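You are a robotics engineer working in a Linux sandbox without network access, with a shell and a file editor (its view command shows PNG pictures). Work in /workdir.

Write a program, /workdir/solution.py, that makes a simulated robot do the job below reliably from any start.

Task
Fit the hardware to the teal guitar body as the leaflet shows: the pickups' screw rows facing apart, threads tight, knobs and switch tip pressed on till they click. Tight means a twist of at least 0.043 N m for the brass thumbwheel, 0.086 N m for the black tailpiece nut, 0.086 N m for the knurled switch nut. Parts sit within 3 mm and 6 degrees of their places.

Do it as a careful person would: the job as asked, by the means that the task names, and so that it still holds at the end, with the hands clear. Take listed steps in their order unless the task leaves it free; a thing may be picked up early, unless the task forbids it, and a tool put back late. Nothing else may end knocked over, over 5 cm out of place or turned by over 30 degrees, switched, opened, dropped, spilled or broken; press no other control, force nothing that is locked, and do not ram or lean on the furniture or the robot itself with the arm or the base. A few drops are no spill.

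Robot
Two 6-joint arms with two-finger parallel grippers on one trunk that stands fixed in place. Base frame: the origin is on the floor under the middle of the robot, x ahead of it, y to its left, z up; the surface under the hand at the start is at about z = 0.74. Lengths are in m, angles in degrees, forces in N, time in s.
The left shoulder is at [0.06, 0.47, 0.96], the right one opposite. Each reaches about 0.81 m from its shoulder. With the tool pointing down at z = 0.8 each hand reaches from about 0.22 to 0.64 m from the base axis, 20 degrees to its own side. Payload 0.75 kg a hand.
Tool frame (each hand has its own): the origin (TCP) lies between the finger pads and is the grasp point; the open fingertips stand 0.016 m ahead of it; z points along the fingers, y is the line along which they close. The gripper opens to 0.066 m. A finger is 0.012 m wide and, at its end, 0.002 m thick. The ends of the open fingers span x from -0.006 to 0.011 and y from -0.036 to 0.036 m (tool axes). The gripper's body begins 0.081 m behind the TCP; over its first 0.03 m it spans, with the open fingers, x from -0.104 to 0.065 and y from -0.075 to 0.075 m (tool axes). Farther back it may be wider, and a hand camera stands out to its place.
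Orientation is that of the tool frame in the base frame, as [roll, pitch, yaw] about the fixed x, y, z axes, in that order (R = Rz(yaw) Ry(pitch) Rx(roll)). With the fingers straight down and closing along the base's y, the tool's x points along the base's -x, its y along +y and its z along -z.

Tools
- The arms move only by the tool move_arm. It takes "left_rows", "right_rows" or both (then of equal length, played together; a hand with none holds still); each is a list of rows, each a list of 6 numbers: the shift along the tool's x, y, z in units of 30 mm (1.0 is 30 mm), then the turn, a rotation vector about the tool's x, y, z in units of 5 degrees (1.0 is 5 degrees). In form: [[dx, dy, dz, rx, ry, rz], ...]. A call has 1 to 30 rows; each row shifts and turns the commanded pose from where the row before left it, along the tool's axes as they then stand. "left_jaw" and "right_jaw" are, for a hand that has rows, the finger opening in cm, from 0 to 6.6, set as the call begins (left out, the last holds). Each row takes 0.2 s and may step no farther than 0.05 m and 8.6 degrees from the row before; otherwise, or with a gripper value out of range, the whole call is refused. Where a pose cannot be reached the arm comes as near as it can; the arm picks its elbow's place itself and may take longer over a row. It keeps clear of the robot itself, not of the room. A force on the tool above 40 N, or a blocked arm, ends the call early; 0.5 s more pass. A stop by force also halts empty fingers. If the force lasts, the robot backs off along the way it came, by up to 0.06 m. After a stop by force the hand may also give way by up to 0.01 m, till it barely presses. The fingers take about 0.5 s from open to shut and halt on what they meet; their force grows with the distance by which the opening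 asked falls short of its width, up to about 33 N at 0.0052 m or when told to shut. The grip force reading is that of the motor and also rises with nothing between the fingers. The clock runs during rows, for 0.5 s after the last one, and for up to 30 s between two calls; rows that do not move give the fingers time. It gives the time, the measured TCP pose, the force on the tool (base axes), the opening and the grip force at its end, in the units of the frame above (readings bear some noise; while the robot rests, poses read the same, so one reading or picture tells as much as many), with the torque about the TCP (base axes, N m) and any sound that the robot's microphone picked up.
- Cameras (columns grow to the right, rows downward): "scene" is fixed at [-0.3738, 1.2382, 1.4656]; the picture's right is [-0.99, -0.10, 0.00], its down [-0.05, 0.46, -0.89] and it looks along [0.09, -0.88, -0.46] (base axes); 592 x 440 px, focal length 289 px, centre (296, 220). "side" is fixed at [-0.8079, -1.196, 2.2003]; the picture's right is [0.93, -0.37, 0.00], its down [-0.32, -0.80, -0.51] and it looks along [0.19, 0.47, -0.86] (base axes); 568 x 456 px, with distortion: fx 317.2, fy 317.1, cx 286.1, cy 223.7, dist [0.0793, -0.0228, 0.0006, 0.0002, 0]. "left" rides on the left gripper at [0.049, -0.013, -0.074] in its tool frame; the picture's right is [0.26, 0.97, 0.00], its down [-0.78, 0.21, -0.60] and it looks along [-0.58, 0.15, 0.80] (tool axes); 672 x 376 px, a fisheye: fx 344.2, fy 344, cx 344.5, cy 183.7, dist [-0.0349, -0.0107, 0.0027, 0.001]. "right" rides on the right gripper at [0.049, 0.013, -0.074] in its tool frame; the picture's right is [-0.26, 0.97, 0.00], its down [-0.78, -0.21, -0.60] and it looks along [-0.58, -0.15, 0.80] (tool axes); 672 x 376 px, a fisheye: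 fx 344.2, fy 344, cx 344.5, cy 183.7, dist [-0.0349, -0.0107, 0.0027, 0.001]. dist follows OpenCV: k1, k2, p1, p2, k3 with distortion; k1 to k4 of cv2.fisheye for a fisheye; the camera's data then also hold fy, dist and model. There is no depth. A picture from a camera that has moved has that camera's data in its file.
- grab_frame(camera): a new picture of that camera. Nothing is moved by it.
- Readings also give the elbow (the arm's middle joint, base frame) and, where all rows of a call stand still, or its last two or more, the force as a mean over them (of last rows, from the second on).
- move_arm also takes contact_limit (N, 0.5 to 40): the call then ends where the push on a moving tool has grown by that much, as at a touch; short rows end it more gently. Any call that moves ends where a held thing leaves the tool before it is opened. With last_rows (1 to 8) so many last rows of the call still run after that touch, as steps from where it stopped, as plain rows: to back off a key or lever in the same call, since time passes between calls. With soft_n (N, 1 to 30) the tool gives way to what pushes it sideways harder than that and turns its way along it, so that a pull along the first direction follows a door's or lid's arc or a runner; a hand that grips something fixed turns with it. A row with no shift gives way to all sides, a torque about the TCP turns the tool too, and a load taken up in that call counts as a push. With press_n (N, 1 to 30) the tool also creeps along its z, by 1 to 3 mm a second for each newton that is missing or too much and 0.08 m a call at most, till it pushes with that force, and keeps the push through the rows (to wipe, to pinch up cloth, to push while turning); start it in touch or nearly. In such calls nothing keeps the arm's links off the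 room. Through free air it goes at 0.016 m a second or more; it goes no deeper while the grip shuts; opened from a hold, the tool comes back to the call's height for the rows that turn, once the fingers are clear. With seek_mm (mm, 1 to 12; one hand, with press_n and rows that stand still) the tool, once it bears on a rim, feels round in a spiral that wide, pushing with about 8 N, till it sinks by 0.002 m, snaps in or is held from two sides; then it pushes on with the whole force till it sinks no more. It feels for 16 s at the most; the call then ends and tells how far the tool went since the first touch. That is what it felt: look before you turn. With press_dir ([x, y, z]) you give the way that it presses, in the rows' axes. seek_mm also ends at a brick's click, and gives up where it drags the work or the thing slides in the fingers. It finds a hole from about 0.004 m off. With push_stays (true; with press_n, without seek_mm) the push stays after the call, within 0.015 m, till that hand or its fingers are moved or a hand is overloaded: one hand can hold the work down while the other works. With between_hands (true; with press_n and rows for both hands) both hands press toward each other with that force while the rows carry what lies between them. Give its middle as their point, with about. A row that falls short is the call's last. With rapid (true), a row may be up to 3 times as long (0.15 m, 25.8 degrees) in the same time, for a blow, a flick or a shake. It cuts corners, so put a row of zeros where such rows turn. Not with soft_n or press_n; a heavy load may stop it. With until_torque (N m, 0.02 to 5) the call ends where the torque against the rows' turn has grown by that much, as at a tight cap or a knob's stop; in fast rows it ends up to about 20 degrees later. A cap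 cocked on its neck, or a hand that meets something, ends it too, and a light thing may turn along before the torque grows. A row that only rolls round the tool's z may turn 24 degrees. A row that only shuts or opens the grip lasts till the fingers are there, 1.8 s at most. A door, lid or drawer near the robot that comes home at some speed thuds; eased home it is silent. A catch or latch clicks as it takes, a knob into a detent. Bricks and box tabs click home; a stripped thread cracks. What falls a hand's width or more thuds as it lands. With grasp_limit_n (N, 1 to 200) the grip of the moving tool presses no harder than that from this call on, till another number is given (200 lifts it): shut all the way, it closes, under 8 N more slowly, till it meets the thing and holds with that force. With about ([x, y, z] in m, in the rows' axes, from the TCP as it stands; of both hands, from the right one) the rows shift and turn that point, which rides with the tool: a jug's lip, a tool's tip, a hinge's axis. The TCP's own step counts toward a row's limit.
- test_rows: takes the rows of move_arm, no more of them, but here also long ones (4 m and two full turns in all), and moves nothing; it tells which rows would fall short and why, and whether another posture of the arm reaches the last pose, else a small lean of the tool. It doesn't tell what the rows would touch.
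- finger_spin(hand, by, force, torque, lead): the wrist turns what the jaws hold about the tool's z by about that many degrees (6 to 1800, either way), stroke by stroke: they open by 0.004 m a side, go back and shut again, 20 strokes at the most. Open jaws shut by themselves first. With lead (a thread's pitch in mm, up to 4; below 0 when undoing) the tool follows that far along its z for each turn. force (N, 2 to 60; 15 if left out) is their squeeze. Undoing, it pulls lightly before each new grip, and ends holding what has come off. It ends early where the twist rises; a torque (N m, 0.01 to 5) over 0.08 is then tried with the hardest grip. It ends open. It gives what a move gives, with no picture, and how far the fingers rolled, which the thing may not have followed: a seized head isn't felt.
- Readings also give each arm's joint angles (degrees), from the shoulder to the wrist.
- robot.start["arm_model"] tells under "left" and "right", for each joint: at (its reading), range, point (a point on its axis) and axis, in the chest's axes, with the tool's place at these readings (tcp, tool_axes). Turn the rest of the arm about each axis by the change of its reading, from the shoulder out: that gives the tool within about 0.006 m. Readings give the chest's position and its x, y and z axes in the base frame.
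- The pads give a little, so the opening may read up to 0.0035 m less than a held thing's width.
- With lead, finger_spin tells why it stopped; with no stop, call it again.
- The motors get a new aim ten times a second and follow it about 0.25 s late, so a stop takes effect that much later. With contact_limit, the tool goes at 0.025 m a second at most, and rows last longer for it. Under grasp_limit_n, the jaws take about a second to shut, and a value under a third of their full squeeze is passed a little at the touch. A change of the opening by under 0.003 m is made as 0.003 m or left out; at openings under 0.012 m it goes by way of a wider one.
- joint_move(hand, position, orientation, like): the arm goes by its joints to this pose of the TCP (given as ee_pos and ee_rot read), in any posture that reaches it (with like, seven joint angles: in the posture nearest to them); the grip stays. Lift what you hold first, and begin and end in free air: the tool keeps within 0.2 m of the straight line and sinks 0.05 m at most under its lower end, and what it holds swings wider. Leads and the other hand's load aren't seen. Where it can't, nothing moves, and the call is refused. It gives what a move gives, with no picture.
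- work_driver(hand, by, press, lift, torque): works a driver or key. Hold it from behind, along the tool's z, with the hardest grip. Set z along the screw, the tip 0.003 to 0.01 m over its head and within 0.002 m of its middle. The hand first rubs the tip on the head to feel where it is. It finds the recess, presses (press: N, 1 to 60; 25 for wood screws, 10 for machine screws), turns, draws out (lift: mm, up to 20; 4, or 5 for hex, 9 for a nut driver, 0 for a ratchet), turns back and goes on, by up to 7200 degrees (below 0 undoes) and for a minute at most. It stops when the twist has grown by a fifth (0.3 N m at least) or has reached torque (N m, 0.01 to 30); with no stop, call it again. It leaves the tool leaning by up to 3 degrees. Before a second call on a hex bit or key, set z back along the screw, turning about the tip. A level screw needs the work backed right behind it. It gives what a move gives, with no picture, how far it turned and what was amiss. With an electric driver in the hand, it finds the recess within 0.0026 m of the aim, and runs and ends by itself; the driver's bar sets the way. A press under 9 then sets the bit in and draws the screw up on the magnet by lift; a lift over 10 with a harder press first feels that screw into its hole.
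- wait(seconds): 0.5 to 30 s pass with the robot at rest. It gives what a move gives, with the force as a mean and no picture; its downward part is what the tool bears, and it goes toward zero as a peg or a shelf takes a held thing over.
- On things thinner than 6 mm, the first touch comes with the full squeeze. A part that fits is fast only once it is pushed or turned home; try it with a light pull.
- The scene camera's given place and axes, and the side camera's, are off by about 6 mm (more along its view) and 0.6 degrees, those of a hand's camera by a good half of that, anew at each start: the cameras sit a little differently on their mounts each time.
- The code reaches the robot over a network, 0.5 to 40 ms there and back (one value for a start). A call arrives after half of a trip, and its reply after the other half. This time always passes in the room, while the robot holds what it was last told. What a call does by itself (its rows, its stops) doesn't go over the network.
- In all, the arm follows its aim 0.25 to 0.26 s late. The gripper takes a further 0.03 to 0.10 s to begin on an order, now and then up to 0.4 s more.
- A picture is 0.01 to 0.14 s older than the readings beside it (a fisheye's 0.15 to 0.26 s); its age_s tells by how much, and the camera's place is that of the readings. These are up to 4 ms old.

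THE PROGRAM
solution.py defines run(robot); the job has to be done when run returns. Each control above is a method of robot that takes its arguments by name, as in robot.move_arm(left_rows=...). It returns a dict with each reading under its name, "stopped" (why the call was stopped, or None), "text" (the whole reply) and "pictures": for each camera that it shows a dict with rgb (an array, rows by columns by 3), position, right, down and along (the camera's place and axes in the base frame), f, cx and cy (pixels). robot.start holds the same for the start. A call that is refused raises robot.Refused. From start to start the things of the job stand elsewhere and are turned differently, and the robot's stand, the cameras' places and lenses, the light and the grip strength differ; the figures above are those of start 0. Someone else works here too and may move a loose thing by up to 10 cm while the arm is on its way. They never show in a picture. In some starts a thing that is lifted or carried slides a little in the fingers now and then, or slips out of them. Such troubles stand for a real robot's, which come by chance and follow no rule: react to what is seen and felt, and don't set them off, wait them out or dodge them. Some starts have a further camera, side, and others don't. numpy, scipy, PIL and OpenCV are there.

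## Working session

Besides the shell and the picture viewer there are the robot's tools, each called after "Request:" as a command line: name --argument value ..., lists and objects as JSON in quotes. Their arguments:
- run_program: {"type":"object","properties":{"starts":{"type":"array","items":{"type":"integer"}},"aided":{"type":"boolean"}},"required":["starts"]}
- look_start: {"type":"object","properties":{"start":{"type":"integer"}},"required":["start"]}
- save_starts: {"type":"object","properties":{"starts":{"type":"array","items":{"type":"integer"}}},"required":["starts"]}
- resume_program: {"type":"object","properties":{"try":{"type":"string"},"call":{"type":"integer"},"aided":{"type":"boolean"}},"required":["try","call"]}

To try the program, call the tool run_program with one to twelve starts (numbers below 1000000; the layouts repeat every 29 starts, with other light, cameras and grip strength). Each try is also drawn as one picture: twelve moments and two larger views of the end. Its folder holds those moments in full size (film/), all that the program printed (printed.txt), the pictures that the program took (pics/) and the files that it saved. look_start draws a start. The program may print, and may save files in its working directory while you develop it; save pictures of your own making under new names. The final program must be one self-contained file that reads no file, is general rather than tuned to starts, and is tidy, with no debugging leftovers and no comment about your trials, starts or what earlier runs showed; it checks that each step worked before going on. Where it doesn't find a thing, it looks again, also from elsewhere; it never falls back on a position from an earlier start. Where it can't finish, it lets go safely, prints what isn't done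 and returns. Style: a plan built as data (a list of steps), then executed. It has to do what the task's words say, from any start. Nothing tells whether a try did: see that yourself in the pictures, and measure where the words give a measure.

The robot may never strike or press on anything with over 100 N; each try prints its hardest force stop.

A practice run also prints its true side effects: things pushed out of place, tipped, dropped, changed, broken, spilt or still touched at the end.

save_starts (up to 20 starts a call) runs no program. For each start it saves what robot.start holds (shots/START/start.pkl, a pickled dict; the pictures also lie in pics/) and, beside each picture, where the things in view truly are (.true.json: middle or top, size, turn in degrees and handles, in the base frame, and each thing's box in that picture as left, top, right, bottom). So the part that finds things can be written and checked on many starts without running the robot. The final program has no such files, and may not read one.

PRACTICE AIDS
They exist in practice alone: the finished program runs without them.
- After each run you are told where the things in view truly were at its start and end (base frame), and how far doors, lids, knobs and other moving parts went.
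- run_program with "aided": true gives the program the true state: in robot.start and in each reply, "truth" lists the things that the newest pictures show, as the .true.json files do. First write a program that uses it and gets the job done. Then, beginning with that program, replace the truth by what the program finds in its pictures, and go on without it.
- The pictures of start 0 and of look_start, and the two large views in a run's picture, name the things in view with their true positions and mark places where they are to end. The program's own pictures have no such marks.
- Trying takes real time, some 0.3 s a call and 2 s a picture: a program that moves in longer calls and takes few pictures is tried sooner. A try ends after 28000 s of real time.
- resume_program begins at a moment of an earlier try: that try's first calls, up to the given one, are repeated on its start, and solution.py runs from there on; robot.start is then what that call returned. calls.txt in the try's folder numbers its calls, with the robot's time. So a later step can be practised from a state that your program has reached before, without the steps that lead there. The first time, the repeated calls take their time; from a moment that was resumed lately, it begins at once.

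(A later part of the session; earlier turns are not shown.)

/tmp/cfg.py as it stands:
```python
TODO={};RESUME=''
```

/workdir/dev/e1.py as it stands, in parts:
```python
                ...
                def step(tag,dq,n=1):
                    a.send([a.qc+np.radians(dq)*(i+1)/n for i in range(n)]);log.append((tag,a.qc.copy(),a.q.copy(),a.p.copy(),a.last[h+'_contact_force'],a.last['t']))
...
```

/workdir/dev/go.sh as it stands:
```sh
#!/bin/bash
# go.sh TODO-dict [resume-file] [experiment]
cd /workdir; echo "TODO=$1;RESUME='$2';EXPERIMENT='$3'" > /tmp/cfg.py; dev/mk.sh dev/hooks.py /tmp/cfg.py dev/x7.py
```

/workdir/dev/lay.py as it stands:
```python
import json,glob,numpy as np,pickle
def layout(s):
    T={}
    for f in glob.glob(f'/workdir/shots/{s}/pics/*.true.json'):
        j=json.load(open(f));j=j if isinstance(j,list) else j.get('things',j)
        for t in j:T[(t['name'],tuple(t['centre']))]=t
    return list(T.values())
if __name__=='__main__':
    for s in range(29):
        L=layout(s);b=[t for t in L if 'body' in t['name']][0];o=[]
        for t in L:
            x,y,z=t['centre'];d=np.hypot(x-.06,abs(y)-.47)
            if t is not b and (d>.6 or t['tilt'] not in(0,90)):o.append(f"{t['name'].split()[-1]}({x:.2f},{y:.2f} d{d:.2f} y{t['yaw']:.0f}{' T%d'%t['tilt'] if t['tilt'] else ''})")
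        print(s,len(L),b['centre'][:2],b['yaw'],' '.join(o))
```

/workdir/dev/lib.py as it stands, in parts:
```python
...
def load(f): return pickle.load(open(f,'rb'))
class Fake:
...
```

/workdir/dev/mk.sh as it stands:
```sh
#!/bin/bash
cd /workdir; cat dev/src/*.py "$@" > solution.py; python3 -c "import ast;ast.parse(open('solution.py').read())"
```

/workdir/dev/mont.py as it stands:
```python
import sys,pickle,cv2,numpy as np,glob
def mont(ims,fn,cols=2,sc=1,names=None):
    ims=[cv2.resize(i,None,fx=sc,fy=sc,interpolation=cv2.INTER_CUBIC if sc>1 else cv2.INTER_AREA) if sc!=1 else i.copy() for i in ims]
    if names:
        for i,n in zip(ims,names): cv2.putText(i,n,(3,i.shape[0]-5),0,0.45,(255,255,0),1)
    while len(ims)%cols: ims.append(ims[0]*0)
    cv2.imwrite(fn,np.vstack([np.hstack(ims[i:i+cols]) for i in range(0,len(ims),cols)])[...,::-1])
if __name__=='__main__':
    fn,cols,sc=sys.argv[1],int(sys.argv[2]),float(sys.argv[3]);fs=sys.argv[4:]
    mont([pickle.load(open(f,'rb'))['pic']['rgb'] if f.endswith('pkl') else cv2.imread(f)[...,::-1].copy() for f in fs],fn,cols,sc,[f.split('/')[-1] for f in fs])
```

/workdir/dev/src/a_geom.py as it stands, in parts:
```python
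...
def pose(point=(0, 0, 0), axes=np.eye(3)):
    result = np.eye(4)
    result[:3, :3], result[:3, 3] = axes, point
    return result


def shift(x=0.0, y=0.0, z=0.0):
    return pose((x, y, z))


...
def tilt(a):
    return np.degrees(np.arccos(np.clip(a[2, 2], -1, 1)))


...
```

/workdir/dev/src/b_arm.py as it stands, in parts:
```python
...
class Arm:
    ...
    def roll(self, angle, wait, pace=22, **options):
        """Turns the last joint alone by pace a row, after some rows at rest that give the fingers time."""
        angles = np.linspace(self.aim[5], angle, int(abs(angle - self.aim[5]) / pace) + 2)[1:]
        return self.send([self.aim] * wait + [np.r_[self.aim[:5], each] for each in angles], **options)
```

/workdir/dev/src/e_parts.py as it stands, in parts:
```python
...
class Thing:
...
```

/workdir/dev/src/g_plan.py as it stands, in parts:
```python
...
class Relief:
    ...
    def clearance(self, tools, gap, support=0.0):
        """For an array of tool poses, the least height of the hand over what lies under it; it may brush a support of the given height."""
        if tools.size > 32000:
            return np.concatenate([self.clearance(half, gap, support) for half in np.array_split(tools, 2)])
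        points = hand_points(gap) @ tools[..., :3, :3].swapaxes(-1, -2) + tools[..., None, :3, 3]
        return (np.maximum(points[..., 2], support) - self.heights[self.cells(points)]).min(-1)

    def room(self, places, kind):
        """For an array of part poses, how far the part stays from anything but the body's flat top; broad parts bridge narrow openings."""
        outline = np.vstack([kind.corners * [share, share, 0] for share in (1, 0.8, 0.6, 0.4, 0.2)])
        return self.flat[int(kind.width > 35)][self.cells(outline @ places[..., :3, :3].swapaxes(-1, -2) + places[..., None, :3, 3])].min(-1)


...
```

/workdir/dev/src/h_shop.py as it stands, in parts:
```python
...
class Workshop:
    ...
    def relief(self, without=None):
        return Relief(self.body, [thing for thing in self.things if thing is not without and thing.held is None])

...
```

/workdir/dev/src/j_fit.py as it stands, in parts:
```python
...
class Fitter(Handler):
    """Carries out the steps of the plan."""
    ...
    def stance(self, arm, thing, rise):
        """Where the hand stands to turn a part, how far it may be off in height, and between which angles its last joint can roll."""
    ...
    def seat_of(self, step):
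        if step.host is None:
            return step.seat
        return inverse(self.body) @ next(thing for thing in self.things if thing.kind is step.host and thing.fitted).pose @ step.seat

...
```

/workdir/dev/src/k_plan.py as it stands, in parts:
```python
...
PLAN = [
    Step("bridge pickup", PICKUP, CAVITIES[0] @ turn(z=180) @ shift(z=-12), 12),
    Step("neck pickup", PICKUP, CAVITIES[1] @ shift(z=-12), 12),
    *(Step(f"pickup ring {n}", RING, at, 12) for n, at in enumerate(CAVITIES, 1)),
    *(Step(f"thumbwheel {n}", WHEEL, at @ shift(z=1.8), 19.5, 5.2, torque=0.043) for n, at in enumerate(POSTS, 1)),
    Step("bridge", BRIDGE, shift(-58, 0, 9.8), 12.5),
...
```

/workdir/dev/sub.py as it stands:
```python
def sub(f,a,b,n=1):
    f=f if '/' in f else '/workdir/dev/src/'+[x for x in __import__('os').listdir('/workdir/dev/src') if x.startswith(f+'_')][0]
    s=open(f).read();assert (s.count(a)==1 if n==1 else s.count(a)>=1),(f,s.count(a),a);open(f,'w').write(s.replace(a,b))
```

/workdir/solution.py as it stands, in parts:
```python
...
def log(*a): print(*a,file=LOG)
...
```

```bash
cd /workdir && cat > dev/t1.py <<'EOF'
from lib import *
for run in sys.argv[1:]:
    d=load(run+'/state_stock.pk');p=load(sorted(glob.glob(run+'/0*l.pkl'))[0])
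    F=Fitter(Fake(p['read']),[]);F.body=d['body']
    for a,v in zip(F.arms,d['arms']):a.__dict__.update(v)
    o=''
    for st in PLAN[:19]:
        t=Thing(st.kind,F.body@F.seat_of(st),True,fitted=True);F.things.append(t)
        if st.torque:
            arm=F.arms[1 if t.pose[1,3]<0 else 0]
            for rise in (st.high_grip,0):
                c,l,s,e=F.stance(arm,t,rise);o+=' [%d %d L%.0f %.1f]'%(s,e,180-tilt(c),l)
            o+=' |'
    print(run[5:],o)
EOF
python3 dev/t1.py runs/024*
```

```text
024_start29  [156 -156 L0 2.4] [156 -156 L0 2.4] | [156 -156 L0 2.4] [156 -156 L0 2.4] | [156 -156 L0 1.5] [-117 -156 L0 1.4] | [156 -156 L0 1.5] [69 24 L0 1.4] | [-156 156 L2 2.4] [-156 156 L2 1.4] |
024_start32  [156 -156 L0 2.4] [156 -156 L0 2.4] | [156 -156 L0 2.4] [156 -156 L0 2.4] | [156 -156 L0 1.5] [-123 -156 L0 2.4] | [156 -156 L0 1.5] [66 21 L0 2.4] | [-156 156 L2 2.4] [-156 156 L2 1.4] |
024_start34  [156 -156 L0 2.4] [156 -156 L0 2.4] | [156 -156 L0 2.4] [156 -156 L0 2.4] | [156 -156 L0 1.5] [-117 -156 L0 2.4] | [156 -156 L0 1.5] [72 27 L0 2.4] | [-156 156 L2 2.4] [-156 156 L2 1.4] |
024_start36  [156 -156 L0 2.4] [156 -156 L0 2.4] | [156 -156 L0 2.4] [156 -156 L0 2.4] | [156 -156 L0 1.5] [-126 -156 L0 2.4] | [156 -156 L0 1.5] [57 12 L0 2.4] | [-18 21 L22 1.4] [-18 21 L22 1.4] |
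024_start43  [156 -156 L0 2.4] [156 -156 L0 2.4] | [156 -156 L0 2.4] [156 -156 L0 2.4] | [156 -156 L0 1.5] [-129 -156 L0 2.4] | [156 -156 L0 1.5] [60 12 L0 2.4] | [-156 156 L0 2.4] [-156 156 L0 1.4] |
024_start47  [156 -156 L0 2.4] [156 -156 L0 2.4] | [156 -156 L0 2.4] [156 -156 L0 2.4] | [156 -156 L0 1.5] [-120 -156 L0 2.4] | [156 -156 L0 1.5] [63 18 L0 2.4] | [-156 156 L2 2.4] [-156 156 L2 1.4] |
024_start48  [39 -30 L14 2.4] [39 -30 L14 1.4] | [156 -156 L0 2.4] [156 -156 L0 2.4] | [156 -156 L6 1.4] [-117 -156 L6 2.4] | [156 -156 L0 1.5] [72 24 L0 2.4] | [-156 156 L6 1.4] [-69 63 L6 1.4] |
024_start55  [156 -156 L0 2.4] [156 -156 L0 2.4] | [156 -156 L0 2.4] [156 -156 L0 2.4] | [156 -156 L0 1.5] [-132 -156 L0 2.4] | [156 -156 L0 1.5] [57 12 L0 2.4] | [-24 21 L20 1.4] [-24 21 L20 1.4] |
```

```bash
cd /workdir && PYTHONPATH=dev python3 - <<'EOF'
from sub import sub
sub('j','''        room = np.min([relief.clearance(tools @ shift(x=back), kind.width + spare, thing.pose[2, 3] + 1)
                       for spare in (0, 8) for back in (0, -3)], axis=0)
''','''        room = np.minimum(*(relief.clearance(tools @ shift(x=-3), kind.width + spare, thing.pose[2, 3] + 1) for spare in (0, 8)))
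''')
sub('j','''        return centre, np.clip(room[run].min() - 1.5, 1.4, 2.4), angles[run[-1]], angles[run[0]]''','''        return centre, angles[run[-1]], angles[run[0]]''')
sub('j','''"""Where the hand stands to turn a part, how far it may be off in height, and between which angles its last joint can roll."""''','''"""Where the hand stands to turn a part, and between which angles its last joint can then roll."""''')
sub('j','''        kind = thing.kind
        centre, leeway, start, end = self.stance(arm, thing, rise)''','''        kind, leeway = thing.kind, min(6 - rise, 2.4)
        centre, start, end = self.stance(arm, thing, rise)''')
EOF
sed -i "s/c,l,s,e=F.stance(arm,t,rise);o+=' \[%d %d L%.0f %.1f\]'%(s,e,180-tilt(c),l)/c,s,e=F.stance(arm,t,rise);o+=' [%d %d L%.0f]'%(s,e,180-tilt(c))/" dev/t1.py; python3 dev/t1.py runs/024*; cat dev/q1.py | head -20
```

```text
024_start29  [156 -156 L0] [156 -156 L0] | [156 -156 L0] [156 -156 L0] | [156 -156 L0] [-117 -156 L0] | [156 -156 L0] [69 24 L0] | [-156 156 L2] [-156 156 L2] |
024_start32  [156 -156 L0] [156 -156 L0] | [156 -156 L0] [156 -156 L0] | [156 -156 L0] [54 15 L0] | [156 -156 L0] [66 21 L0] | [-156 156 L2] [-156 156 L2] |
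024_start34  [156 -156 L0] [156 -156 L0] | [156 -156 L0] [156 -156 L0] | [156 -156 L0] [-117 -156 L0] | [156 -156 L0] [-111 -156 L0] | [-156 156 L2] [-156 156 L2] |
024_start36  [156 -156 L0] [156 -156 L0] | [156 -156 L0] [156 -156 L0] | [156 -156 L0] [54 12 L0] | [156 -156 L0] [57 12 L0] | [-18 21 L22] [-18 21 L22] |
024_start43  [156 -156 L0] [156 -156 L0] | [156 -156 L0] [156 -156 L0] | [156 -156 L0] [51 12 L0] | [156 -156 L0] [60 12 L0] | [-156 156 L0] [-156 156 L0] |
024_start47  [156 -156 L0] [156 -156 L0] | [156 -156 L0] [156 -156 L0] | [156 -156 L0] [57 18 L0] | [156 -156 L0] [63 18 L0] | [-156 156 L2] [-156 156 L2] |
024_start48  [39 -30 L14] [39 -30 L14] | [156 -156 L0] [156 -156 L0] | [156 -156 L6] [-117 -156 L6] | [156 -156 L0] [72 24 L0] | [-156 156 L6] [-69 63 L6] |
024_start55  [156 -156 L0] [156 -156 L0] | [156 -156 L0] [156 -156 L0] | [156 -156 L0] [45 12 L0] | [156 -156 L0] [57 12 L0] | [-24 21 L20] [-24 21 L20] |
from lib import *
from lay import layout
for s in range(29):
    st=load(f'/workdir/shots/{s}/start.pkl');arms=[Arm(Fake(st),n) for n in('left','right')]
    L=layout(s);b=[t for t in L if 'body' in t['name']][0]
    B=shift(b['centre'][0]*1000,b['centre'][1]*1000,TOP)@turn(z=b['yaw']);o=[]
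    for kind,seat in ((SWITCH_NUT,SWITCH@shift(z=6)),(CAP_NUT,STUDS[0]@shift(z=14)),(CAP_NUT,STUDS[1]@shift(z=14)),(WHEEL,POSTS[0]@shift(z=5)),(WHEEL,POSTS[1]@shift(z=5))):
        P=B@seat;r=[]
        for arm in arms:
            h=bearing(P[:3,3]-arm.shoulder)-bearing(P[:2,0])
            le=np.array([P@pinch(kind,h,l,axial=True) for l in range(0,41,2)]);f=np.isfinite(arm.effort(le))
            r.append((2*f.argmax() if f.any() else 99,arm.name[0],int(np.hypot(*(P[:3,3]-arm.shoulder)[:2]))))
        o.append('%2d%s%d'%min(r))
    print(s,b['centre'][:2],b['yaw'],*o)
print(b)
```

```bash
cd /workdir && PYTHONPATH=dev python3 - <<'EOF'
from sub import sub
sub('j','''            before, slow = arm.joints[5], thing.turned + abs(end - start) > 0.8 * step.thread
            stopped = arm.roll(end, 4, 8 if slow else 20, jaw=0,''','''            before, slow = arm.joints[5], thing.turned + sweep > 0.8 * step.thread
            stopped = arm.roll(end, 4, min(sweep / 8, 8) if slow else 20, jaw=0,''')
sub('j','''yield stroke / min(abs(end - start), 55), tight''','''yield stroke / min(sweep, 55), tight''')
sub('j','''        log('    strokes', start''','''        sweep = abs(end - start)
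        log('    strokes', start''')
sub('j','''yields each stroke's angle and whether it met the twist."""''','''yields how far each got and whether it met the twist."""''')
EOF
N="[7,8,9,17,18,19]"; D1="[(12,50,'y'),(13,50,'x'),(14,40,'y'),(8,50,'y'),(9,50,'x'),(10,40,'y'),(11,30,'x'),(6,45,'x'),(7,50,'x'),(4,50,'y'),(0,50,'x')]"; D2="[(12,50,'x'),(13,35,'x'),(14,50,'y'),(8,50,'x'),(9,40,'y'),(10,25,'x'),(11,20,'x'),(6,30,'x'),(7,40,'x'),(4,50,'x'),(18,50,'x')]"
dev/go.sh "{65:$N,69:$N,84:$N,58:$N,61:$N,77:$N,60:$D1,62:$D2,64:$D1}" "" 1; python3 -m pyflakes solution.py 2>/dev/null | head
```

```text
(no output)
```

Request:
run_program --starts '[58,60,61,62,64,65,69,77,84]' --aided true

```text
start 58: the program ran to its end; ended at 891 s after 465 calls; force stops 0; side effects: none; picture: runs/025_start58/film.png
truly, at the start (base frame, m): teal guitar body middle [0.447, 0.027, 0.776], turned -90.0 degrees; covered pickup middle [0.292, 0.309, 0.752], turned 105.0 degrees; cream pickup ring middle [0.463, 0.3, 0.744], turned -97.0 degrees; covered pickup middle [0.344, 0.398, 0.752], turned 30.0 degrees; cream pickup ring middle [0.47, 0.389, 0.744], turned -80.0 degrees; six-saddle bridge middle [0.551, 0.368, 0.747], turned -11.0 degrees; chrome tailpiece middle [0.614, 0.359, 0.747], turned 169.0 degrees; cream control panel middle [0.326, -0.385, 0.756], turned 45.0 degrees; output jack middle [0.644, -0.309, 0.753], turned -110.0 degrees; round switch plate middle [0.46, -0.433, 0.741], turned -93.0 degrees; black pickguard middle [0.573, -0.277, 0.749], turned -90.0 degrees; brass thumbwheel middle [0.569, -0.448, 0.744], turned -114.0 degrees; black tailpiece nut middle [0.424, -0.337, 0.747], turned -110.0 degrees; brass thumbwheel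 middle [0.509, -0.347, 0.744], turned -87.0 degrees; black tailpiece nut middle [0.687, -0.363, 0.747], turned 33.0 degrees; chrome dome knob middle [0.41, -0.264, 0.75], turned 108.0 degrees
truly, at the end (base frame, m): teal guitar body middle [0.446, 0.027, 0.776], turned -90.0 degrees; covered pickup middle [0.292, 0.309, 0.752], turned 105.0 degrees; cream pickup ring middle [0.463, 0.3, 0.744], turned -97.0 degrees; covered pickup middle [0.344, 0.398, 0.752], turned 30.0 degrees; cream pickup ring middle [0.47, 0.389, 0.744], turned -80.0 degrees; six-saddle bridge middle [0.551, 0.368, 0.747], turned -11.0 degrees; chrome tailpiece middle [0.447, 0.138, 0.796], turned -91.0 degrees; cream control panel middle [0.326, -0.385, 0.756], turned 45.0 degrees; output jack middle [0.644, -0.309, 0.753], turned -110.0 degrees; round switch plate middle [0.541, -0.119, 0.788], turned 28.0 degrees; black pickguard middle [0.573, -0.277, 0.749], turned -90.0 degrees; brass thumbwheel middle [0.569, -0.448, 0.744], turned -114.0 degrees; black tailpiece nut middle [0.487, 0.138, 0.803], turned -75.0 degrees; brass thumbwheel middle [0.509, -0.347, 0.744], turned -87.0 degrees; black tailpiece nut middle [0.405, 0.138, 0.803], turned 72.0 degrees; chrome dome knob middle [0.624, -0.443, 0.75], turned -29.0 degrees

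start 60: the program ran to its end; ended at 599 s after 310 calls; force stops 0; side effects: none; picture: runs/025_start60/film.png
truly, at the start (base frame, m): teal guitar body middle [0.447, -0.023, 0.776], turned -90.0 degrees; covered pickup middle [0.657, 0.276, 0.752], turned 117.0 degrees; cream pickup ring middle [0.439, 0.255, 0.744], turned 99.0 degrees; covered pickup middle [0.314, 0.349, 0.752], turned 121.0 degrees; cream pickup ring middle [0.447, 0.353, 0.744], turned -83.0 degrees; six-saddle bridge middle [0.321, 0.258, 0.747], turned 134.0 degrees; chrome tailpiece middle [0.555, 0.336, 0.747], turned 20.0 degrees; cream control panel middle [0.297, -0.361, 0.756], turned -92.0 degrees; output jack middle [0.315, -0.529, 0.753], turned -80.0 degrees; round switch plate middle [0.47, -0.479, 0.741], turned -94.0 degrees; black pickguard middle [0.573, -0.327, 0.749], turned -90.0 degrees; brass thumbwheel middle [0.688, -0.323, 0.744], turned -32.0 degrees; black tailpiece nut middle [0.634, -0.286, 0.747], turned 96.0 degrees; brass thumbwheel middle [0.502, -0.526, 0.744], turned 8.0 degrees; black tailpiece nut middle [0.635, -0.353, 0.747], turned -107.0 degrees; chrome dome knob middle [0.703, -0.45, 0.75], turned -42.0 degrees
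truly, at the end (base frame, m): teal guitar body middle [0.447, -0.023, 0.776], turned -90.0 degrees; covered pickup middle [0.657, 0.276, 0.752], turned 117.0 degrees; cream pickup ring middle [0.439, 0.255, 0.744], turned 99.0 degrees; covered pickup middle [0.323, 0.356, 0.752], turned 64.0 degrees; cream pickup ring middle [0.447, 0.353, 0.744], turned -83.0 degrees; six-saddle bridge middle [0.335, 0.272, 0.747], turned 30.0 degrees; chrome tailpiece middle [0.531, 0.297, 0.747], turned 74.0 degrees; cream control panel middle [0.319, -0.368, 0.756], turned -90.0 degrees; output jack middle [0.338, -0.533, 0.753], turned -113.0 degrees; round switch plate middle [0.47, -0.479, 0.741], turned -94.0 degrees; black pickguard middle [0.573, -0.327, 0.749], turned -90.0 degrees; black tailpiece nut middle [0.766, -0.467, 0.749], turned 109.0 degrees; brass thumbwheel middle [0.502, -0.527, 0.744], turned 16.0 degrees; black tailpiece nut middle [0.704, -0.487, 0.749], turned 62.0 degrees; chrome dome knob middle [0.775, -0.449, 0.749], turned -85.0 degrees; chrome dome knob middle [0.376, -0.44, 0.75], turned -38.0 degrees

start 61: the program ran to its end; ended at 898 s after 466 calls; force stops 0; side effects: none; picture: runs/025_start61/film.png
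truly, at the start (base frame, m): teal guitar body middle [0.447, 0.027, 0.776], turned -90.0 degrees; covered pickup middle [0.386, 0.292, 0.752], turned 0.0 degrees; cream pickup ring middle [0.701, 0.336, 0.744], turned -156.0 degrees; covered pickup middle [0.32, 0.406, 0.752], turned 45.0 degrees; cream pickup ring middle [0.445, 0.409, 0.744], turned -107.0 degrees; six-saddle bridge middle [0.584, 0.395, 0.747], turned 35.0 degrees; chrome tailpiece middle [0.491, 0.304, 0.747], turned 174.0 degrees; cream control panel middle [0.295, -0.289, 0.756], turned -99.0 degrees; output jack middle [0.469, -0.342, 0.753], turned -80.0 degrees; round switch plate middle [0.527, -0.369, 0.741], turned -82.0 degrees; black pickguard middle [0.597, -0.283, 0.749], turned -93.0 degrees; brass thumbwheel middle [0.32, -0.466, 0.744], turned -82.0 degrees; black tailpiece nut middle [0.364, -0.225, 0.747], turned -160.0 degrees; brass thumbwheel middle [0.682, -0.245, 0.744], turned 68.0 degrees; black tailpiece nut middle [0.309, -0.399, 0.747], turned -165.0 degrees; chrome dome knob middle [0.729, -0.319, 0.75], turned -93.0 degrees
truly, at the end (base frame, m): teal guitar body middle [0.447, 0.028, 0.776], turned -90.0 degrees; covered pickup middle [0.386, 0.292, 0.752], turned 0.0 degrees; cream pickup ring middle [0.701, 0.336, 0.744], turned -156.0 degrees; covered pickup middle [0.32, 0.406, 0.752], turned 45.0 degrees; cream pickup ring middle [0.445, 0.409, 0.744], turned -107.0 degrees; six-saddle bridge middle [0.584, 0.395, 0.747], turned 35.0 degrees; chrome tailpiece middle [0.447, 0.139, 0.796], turned -90.0 degrees; cream control panel middle [0.295, -0.289, 0.756], turned -99.0 degrees; output jack middle [0.469, -0.342, 0.753], turned -80.0 degrees;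 black pickguard middle [0.597, -0.283, 0.749], turned -93.0 degrees; brass thumbwheel middle [0.32, -0.466, 0.744], turned -82.0 degrees; black tailpiece nut middle [0.407, 0.139, 0.803], turned -102.0 degrees; black tailpiece nut middle [0.489, 0.139, 0.803], turned -119.0 degrees; chrome dome knob middle [0.729, -0.319, 0.75], turned -93.0 degrees; chrome dome knob middle [0.381, -0.374, 0.75], turned 72.0 degrees; chrome dome knob middle [0.378, -0.28, 0.75], turned 150.0 degrees

start 62: the program ran to its end; ended at 573 s after 304 calls; force stops 0; side effects: gb nut0 on the floor; gb nut1 on the floor; picture: runs/025_start62/film.png
truly, at the start (base frame, m): teal guitar body middle [0.447, 0.027, 0.776], turned -90.0 degrees; covered pickup middle [0.284, 0.314, 0.752], turned 149.0 degrees; cream pickup ring middle [0.668, 0.291, 0.744], turned 111.0 degrees; covered pickup middle [0.391, 0.405, 0.752], turned -136.0 degrees; cream pickup ring middle [0.432, 0.299, 0.744], turned -96.0 degrees; six-saddle bridge middle [0.526, 0.364, 0.747], turned -102.0 degrees; chrome tailpiece middle [0.625, 0.389, 0.747], turned 144.0 degrees; cream control panel middle [0.333, -0.334, 0.756], turned -96.0 degrees; output jack middle [0.676, -0.273, 0.753], turned -141.0 degrees; round switch plate middle [0.648, -0.359, 0.741], turned -72.0 degrees; black pickguard middle [0.556, -0.274, 0.749], turned -91.0 degrees; brass thumbwheel middle [0.405, -0.34, 0.744], turned -179.0 degrees; black tailpiece nut middle [0.272, -0.351, 0.747], turned -81.0 degrees; brass thumbwheel middle [0.646, -0.489, 0.744], turned 36.0 degrees; black tailpiece nut middle [0.475, -0.384, 0.747], turned 123.0 degrees; chrome dome knob middle [0.272, -0.212, 0.75],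 turned 64.0 degrees
truly, at the end (base frame, m): teal guitar body middle [0.447, 0.027, 0.776], turned -90.0 degrees; covered pickup middle [0.284, 0.314, 0.752], turned 149.0 degrees; cream pickup ring middle [0.668, 0.291, 0.744], turned 111.0 degrees; covered pickup middle [0.391, 0.405, 0.752], turned -136.0 degrees; cream pickup ring middle [0.432, 0.299, 0.744], turned -96.0 degrees; six-saddle bridge middle [0.579, 0.271, 0.748], turned 32.0 degrees; chrome tailpiece middle [0.619, 0.401, 0.747], turned 27.0 degrees; cream control panel middle [0.442, -0.403, 0.756], turned -124.0 degrees; output jack middle [0.272, -0.353, 0.752], turned -173.0 degrees; round switch plate middle [0.648, -0.359, 0.741], turned -72.0 degrees; black pickguard middle [0.556, -0.274, 0.749], turned -91.0 degrees; brass thumbwheel middle [0.343, -0.312, 0.744], turned 172.0 degrees; brass thumbwheel middle [0.646, -0.489, 0.744], turned 36.0 degrees; chrome dome knob middle [0.3, -0.23, 0.749], turned -95.0 degrees; chrome dome knob middle [0.474, -0.283, 0.75], turned -1.0 degrees; chrome dome knob middle [0.387, -0.266, 0.75], turned -6.0 degrees

start 64: the program ran to its end; ended at 536 s after 281 calls; force stops 0; side effects: none; picture: runs/025_start64/film.png
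truly, at the start (base frame, m): teal guitar body middle [0.447, 0.027, 0.776], turned -90.0 degrees; covered pickup middle [0.306, 0.319, 0.752], turned -51.0 degrees; cream pickup ring middle [0.746, 0.361, 0.744], turned 89.0 degrees; covered pickup middle [0.421, 0.389, 0.752], turned 142.0 degrees; cream pickup ring middle [0.523, 0.41, 0.744], turned 169.0 degrees; six-saddle bridge middle [0.643, 0.328, 0.747], turned 59.0 degrees; chrome tailpiece middle [0.529, 0.316, 0.747], turned 114.0 degrees; cream control panel middle [0.377, -0.308, 0.756], turned 79.0 degrees; output jack middle [0.301, -0.29, 0.753], turned 167.0 degrees; round switch plate middle [0.688, -0.311, 0.741], turned -52.0 degrees; black pickguard middle [0.573, -0.277, 0.749], turned -90.0 degrees; brass thumbwheel middle [0.518, -0.344, 0.744], turned 4.0 degrees; black tailpiece nut middle [0.513, -0.259, 0.747], turned 29.0 degrees; brass thumbwheel middle [0.302, -0.425, 0.744], turned -33.0 degrees; black tailpiece nut middle [0.487, -0.303, 0.747], turned -154.0 degrees; chrome dome knob middle [0.565, -0.473, 0.75], turned -123.0 degrees
truly, at the end (base frame, m): teal guitar body middle [0.447, 0.027, 0.776], turned -90.0 degrees; covered pickup middle [0.307, 0.334, 0.759], turned -8.0 degrees; cream pickup ring middle [0.746, 0.361, 0.744], turned 89.0 degrees; covered pickup middle [0.421, 0.389, 0.752], turned 142.0 degrees; cream pickup ring middle [0.523, 0.41, 0.744], turned 169.0 degrees; six-saddle bridge middle [0.661, 0.357, 0.747], turned -161.0 degrees; chrome tailpiece middle [0.517, 0.335, 0.749], turned -63.0 degrees; cream control panel middle [0.369, -0.29, 0.756], turned -8.0 degrees; output jack middle [0.348, -0.244, 0.754], turned 177.0 degrees; round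 switch plate middle [0.688, -0.311, 0.741], turned -52.0 degrees; black pickguard middle [0.573, -0.277, 0.749], turned -90.0 degrees; brass thumbwheel middle [0.518, -0.344, 0.744], turned 4.0 degrees; brass thumbwheel middle [0.241, -0.427, 0.744], turned -129.0 degrees; chrome dome knob middle [0.56, -0.443, 0.749], turned -95.0 degrees; chrome dome knob middle [0.648, -0.454, 0.749], turned 164.0 degrees; chrome dome knob middle [0.636, -0.481, 0.749], turned -25.0 degrees

start 65: the program ran to its end; ended at 1514 s after 892 calls; force stops 1, the hardest at 40 N; side effects: none; picture: runs/025_start65/film.png
truly, at the start (base frame, m): teal guitar body middle [0.497, 0.077, 0.776], turned -90.0 degrees; covered pickup middle [0.355, 0.355, 0.752], turned -10.0 degrees; cream pickup ring middle [0.525, 0.345, 0.744], turned 173.0 degrees; covered pickup middle [0.326, 0.449, 0.752], turned 151.0 degrees; cream pickup ring middle [0.512, 0.445, 0.744], turned 64.0 degrees; six-saddle bridge middle [0.631, 0.403, 0.747], turned 47.0 degrees; chrome tailpiece middle [0.722, 0.437, 0.747], turned 15.0 degrees; cream control panel middle [0.344, -0.259, 0.756], turned -94.0 degrees; output jack middle [0.4, -0.406, 0.753], turned 98.0 degrees; round switch plate middle [0.525, -0.327, 0.741], turned -95.0 degrees; black pickguard middle [0.62, -0.22, 0.749], turned -89.0 degrees; brass thumbwheel middle [0.717, -0.311, 0.744], turned -175.0 degrees; black tailpiece nut middle [0.756, -0.361, 0.747], turned -43.0 degrees; brass thumbwheel middle [0.536, -0.28, 0.744], turned 91.0 degrees; black tailpiece nut middle [0.548, -0.411, 0.747], turned 85.0 degrees; chrome dome knob middle [0.579, -0.322, 0.75], turned -176.0 degrees
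truly, at the end (base frame, m): teal guitar body middle [0.501, 0.071, 0.776], turned -89.0 degrees; covered pickup middle [0.355, 0.355, 0.752], turned -10.0 degrees; cream pickup ring middle [0.525, 0.345, 0.744], turned 173.0 degrees; covered pickup middle [0.326, 0.449, 0.752], turned 151.0 degrees; cream pickup ring middle [0.512, 0.445, 0.744], turned 64.0 degrees; six-saddle bridge middle [0.631, 0.403, 0.747], turned 47.0 degrees; chrome tailpiece middle [0.5, 0.181, 0.796], turned 90.0 degrees; cream control panel middle [0.344, -0.259, 0.756], turned -94.0 degrees; output jack middle [0.4, -0.406, 0.753], turned 98.0 degrees; round switch plate middle [0.598, -0.074, 0.788], turned 119.0 degrees; black pickguard middle [0.62, -0.22, 0.749], turned -89.0 degrees; brass thumbwheel middle [0.717, -0.311, 0.744], turned -175.0 degrees; black tailpiece nut middle [0.459, 0.181, 0.803], turned -3.0 degrees; brass thumbwheel middle [0.536, -0.28, 0.744], turned 91.0 degrees; black tailpiece nut middle [0.541, 0.182, 0.803], turned 166.0 degrees; chrome dome knob middle [0.579, -0.322, 0.75], turned -176.0 degrees
switch plate: the switch plate is not in the fingers
switch nut: the switch nut is not on its thread
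switch nut: the switch nut is not on its thread
switch nut: the switch nut is not on its thread
switch nut: the switch nut is not on its thread
switch nut: the switch nut is not on its thread
switch nut: the switch nut is not on its thread
switch nut: the switch nut is not on its thread
switch nut: the switch nut is not on its thread
switch tip: the switch tip did not click

start 69: the program ran to its end; ended at 1828 s after 1035 calls; force stops 13, the hardest at 49 N; side effects: none; picture: runs/025_start69/film.png
truly, at the start (base frame, m): teal guitar body middle [0.497, 0.077, 0.776], turned -90.0 degrees; covered pickup middle [0.346, 0.368, 0.752], turned 29.0 degrees; cream pickup ring middle [0.45, 0.366, 0.744], turned -58.0 degrees; covered pickup middle [0.378, 0.467, 0.752], turned -136.0 degrees; cream pickup ring middle [0.5, 0.454, 0.744], turned -89.0 degrees; six-saddle bridge middle [0.598, 0.438, 0.747], turned 31.0 degrees; chrome tailpiece middle [0.739, 0.382, 0.747], turned 2.0 degrees; cream control panel middle [0.426, -0.24, 0.756], turned -64.0 degrees; output jack middle [0.528, -0.184, 0.753], turned -47.0 degrees; round switch plate middle [0.629, -0.351, 0.749], turned -70.0 degrees; black pickguard middle [0.623, -0.227, 0.749], turned -90.0 degrees; brass thumbwheel middle [0.407, -0.415, 0.744], turned 133.0 degrees; black tailpiece nut middle [0.574, -0.33, 0.747], turned 55.0 degrees; brass thumbwheel middle [0.684, -0.261, 0.744], turned 102.0 degrees; black tailpiece nut middle [0.521, -0.307, 0.747], turned 73.0 degrees; chrome dome knob middle [0.347, -0.453, 0.75], turned 156.0 degrees
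truly, at the end (base frame, m): teal guitar body middle [0.499, 0.073, 0.776], turned -89.0 degrees; covered pickup middle [0.346, 0.368, 0.752], turned 29.0 degrees; cream pickup ring middle [0.45, 0.366, 0.744], turned -58.0 degrees; covered pickup middle [0.378, 0.467, 0.752], turned -136.0 degrees; cream pickup ring middle [0.5, 0.454, 0.744], turned -89.0 degrees; six-saddle bridge middle [0.598, 0.438, 0.747], turned 31.0 degrees; chrome tailpiece middle [0.498, 0.185, 0.796], turned -89.0 degrees; cream control panel middle [0.426, -0.24, 0.756], turned -64.0 degrees; output jack middle [0.528, -0.184, 0.753], turned -47.0 degrees; round switch plate middle [0.597, -0.073, 0.788], turned -55.0 degrees; black pickguard middle [0.623, -0.227, 0.749], turned -90.0 degrees; brass thumbwheel middle [0.407, -0.415, 0.744], turned 133.0 degrees; black tailpiece nut middle [0.456, 0.183, 0.803], turned 99.0 degrees; brass thumbwheel middle [0.684, -0.261, 0.744], turned 102.0 degrees; black tailpiece nut middle [0.538, 0.185, 0.803], turned 111.0 degrees; chrome dome knob middle [0.347, -0.453, 0.75], turned 156.0 degrees
tailpiece nut 2: the tailpiece nut is not where it was
switch nut: the fingers did not get around the switch nut
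switch nut: the switch nut is not on its thread
switch nut: the switch nut is not on its thread
switch nut: the switch nut is not on its thread
switch nut: the switch nut is not on its thread
switch nut: the switch nut is not on its thread
switch tip: the switch tip did not click
switch tip: the switch tip did not click
switch tip: the switch tip did not click

start 77: the program ran to its end; ended at 1283 s after 737 calls; force stops 8, the hardest at 40 N; side effects: none; picture: runs/025_start77/film.png
truly, at the start (base frame, m): teal guitar body middle [0.497, -0.022, 0.776], turned -90.0 degrees; covered pickup middle [0.452, 0.248, 0.752], turned -150.0 degrees; cream pickup ring middle [0.606, 0.333, 0.744], turned -157.0 degrees; covered pickup middle [0.376, 0.355, 0.752], turned -40.0 degrees; cream pickup ring middle [0.483, 0.354, 0.744], turned 133.0 degrees; six-saddle bridge middle [0.701, 0.364, 0.747], turned 168.0 degrees; chrome tailpiece middle [0.603, 0.24, 0.747], turned -83.0 degrees; cream control panel middle [0.317, -0.327, 0.756], turned -97.0 degrees; output jack middle [0.489, -0.285, 0.753], turned -9.0 degrees; round switch plate middle [0.636, -0.447, 0.747], turned -59.0 degrees; black pickguard middle [0.621, -0.336, 0.749], turned -93.0 degrees; brass thumbwheel middle [0.386, -0.323, 0.744], turned 26.0 degrees; black tailpiece nut middle [0.377, -0.262, 0.747], turned -118.0 degrees; brass thumbwheel middle [0.407, -0.412, 0.744], turned -156.0 degrees; black tailpiece nut middle [0.708, -0.309, 0.747], turned -114.0 degrees; chrome dome knob middle [0.438, -0.351, 0.75], turned -77.0 degrees
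truly, at the end (base frame, m): teal guitar body middle [0.504, -0.033, 0.776], turned -91.0 degrees; covered pickup middle [0.452, 0.248, 0.752], turned -150.0 degrees; cream pickup ring middle [0.606, 0.333, 0.744], turned -157.0 degrees; covered pickup middle [0.376, 0.355, 0.752], turned -40.0 degrees; cream pickup ring middle [0.483, 0.354, 0.744], turned 133.0 degrees; six-saddle bridge middle [0.701, 0.364, 0.747], turned 168.0 degrees; chrome tailpiece middle [0.508, 0.079, 0.796], turned -91.0 degrees; cream control panel middle [0.317, -0.327, 0.756], turned -97.0 degrees; output jack middle [0.489, -0.285, 0.753], turned -9.0 degrees; round switch plate middle [0.596, -0.182, 0.788], turned 17.0 degrees; black pickguard middle [0.621, -0.336, 0.749], turned -93.0 degrees; brass thumbwheel middle [0.386, -0.323, 0.744], turned 26.0 degrees; black tailpiece nut middle [0.549, 0.077, 0.803], turned -110.0 degrees; brass thumbwheel middle [0.407, -0.412, 0.744], turned -156.0 degrees; black tailpiece nut middle [0.467, 0.079, 0.803], turned -66.0 degrees; chrome dome knob middle [0.438, -0.351, 0.75], turned -77.0 degrees
tailpiece nut 1: the fingers did not get around the tailpiece nut
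tailpiece nut 2: the left arm was stopped on its way: stopped in row 3 (left hand): the held thing left the tool; the commanded pose is now the measured one
switch plate: the switch plate would not go into its place

start 84: the program ran to its end; ended at 1578 s after 856 calls; force stops 0; side effects: none; picture: runs/025_start84/film.png
truly, at the start (base frame, m): teal guitar body middle [0.447, 0.127, 0.776], turned -90.0 degrees; covered pickup middle [0.278, 0.431, 0.752], turned 180.0 degrees; cream pickup ring middle [0.43, 0.444, 0.744], turned 1.0 degrees; covered pickup middle [0.291, 0.522, 0.752], turned 35.0 degrees; cream pickup ring middle [0.548, 0.423, 0.744], turned 74.0 degrees; six-saddle bridge middle [0.622, 0.409, 0.747], turned -179.0 degrees; chrome tailpiece middle [0.777, 0.405, 0.747], turned 71.0 degrees; cream control panel middle [0.375, -0.158, 0.756], turned 171.0 degrees; output jack middle [0.288, -0.257, 0.753], turned 16.0 degrees; round switch plate middle [0.541, -0.314, 0.741], turned -62.0 degrees; black pickguard middle [0.552, -0.176, 0.748], turned -93.0 degrees; brass thumbwheel middle [0.255, 0.083, 0.744], turned -54.0 degrees; black tailpiece nut middle [0.663, -0.336, 0.747], turned 49.0 degrees; brass thumbwheel middle [0.472, -0.287, 0.744], turned -49.0 degrees; black tailpiece nut middle [0.646, -0.057, 0.747], turned -94.0 degrees; chrome dome knob middle [0.407, -0.252, 0.75], turned -6.0 degrees
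truly, at the end (base frame, m): teal guitar body middle [0.446, 0.144, 0.776], turned -90.0 degrees; covered pickup middle [0.278, 0.431, 0.752], turned 180.0 degrees; cream pickup ring middle [0.43, 0.444, 0.744], turned 1.0 degrees; covered pickup middle [0.291, 0.522, 0.752], turned 35.0 degrees; cream pickup ring middle [0.548, 0.423, 0.744], turned 74.0 degrees; six-saddle bridge middle [0.622, 0.409, 0.747], turned -179.0 degrees; chrome tailpiece middle [0.837, 0.385, 0.747], turned 71.0 degrees; cream control panel middle [0.375, -0.158, 0.756], turned 171.0 degrees; output jack middle [0.288, -0.257, 0.753], turned 16.0 degrees; round switch plate middle [0.541, -0.314, 0.741], turned -62.0 degrees; black pickguard middle [0.552, -0.176, 0.748], turned -93.0 degrees; brass thumbwheel middle [0.255, 0.083, 0.744], turned -54.0 degrees; black tailpiece nut middle [0.407, 0.255, 0.803], turned 123.0 degrees; brass thumbwheel middle [0.472, -0.287, 0.744], turned -49.0 degrees; black tailpiece nut middle [0.489, 0.254, 0.803], turned -35.0 degrees; chrome dome knob middle [0.407, -0.252, 0.75], turned -6.0 degrees
tailpiece: the tailpiece is not where it was
tailpiece nut 1: the tailpiece nut is not on its thread
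tailpiece nut 1: the tailpiece nut is not on its thread
tailpiece nut 1: the tailpiece nut is not on its thread
tailpiece nut 1: the tailpiece nut is not on its thread
tailpiece nut 1: the tailpiece nut is not on its thread
tailpiece nut 1: the tailpiece nut is not on its thread
tailpiece nut 1: the tailpiece nut is not on its thread
tailpiece nut 1: the tailpiece nut is not on its thread
tailpiece nut 1: the tailpiece nut is not on its thread
tailpiece nut 1: the tailpiece nut is not on its thread
tailpiece nut 2: the tailpiece nut is not on its thread
tailpiece nut 2: the tailpiece nut is not on its thread
tailpiece nut 2: the tailpiece nut is not on its thread
tailpiece nut 2: the tailpiece nut is not on its thread
tailpiece nut 2: the tailpiece nut is not on its thread
tailpiece nut 2: the tailpiece nut is not on its thread
tailpiece nut 2: the tailpiece nut is not on its thread
tailpiece nut 2: the tailpiece nut is not on its thread
tailpiece nut 2: the tailpiece nut is not on its thread
tailpiece nut 2: the tailpiece nut is not on its thread
```

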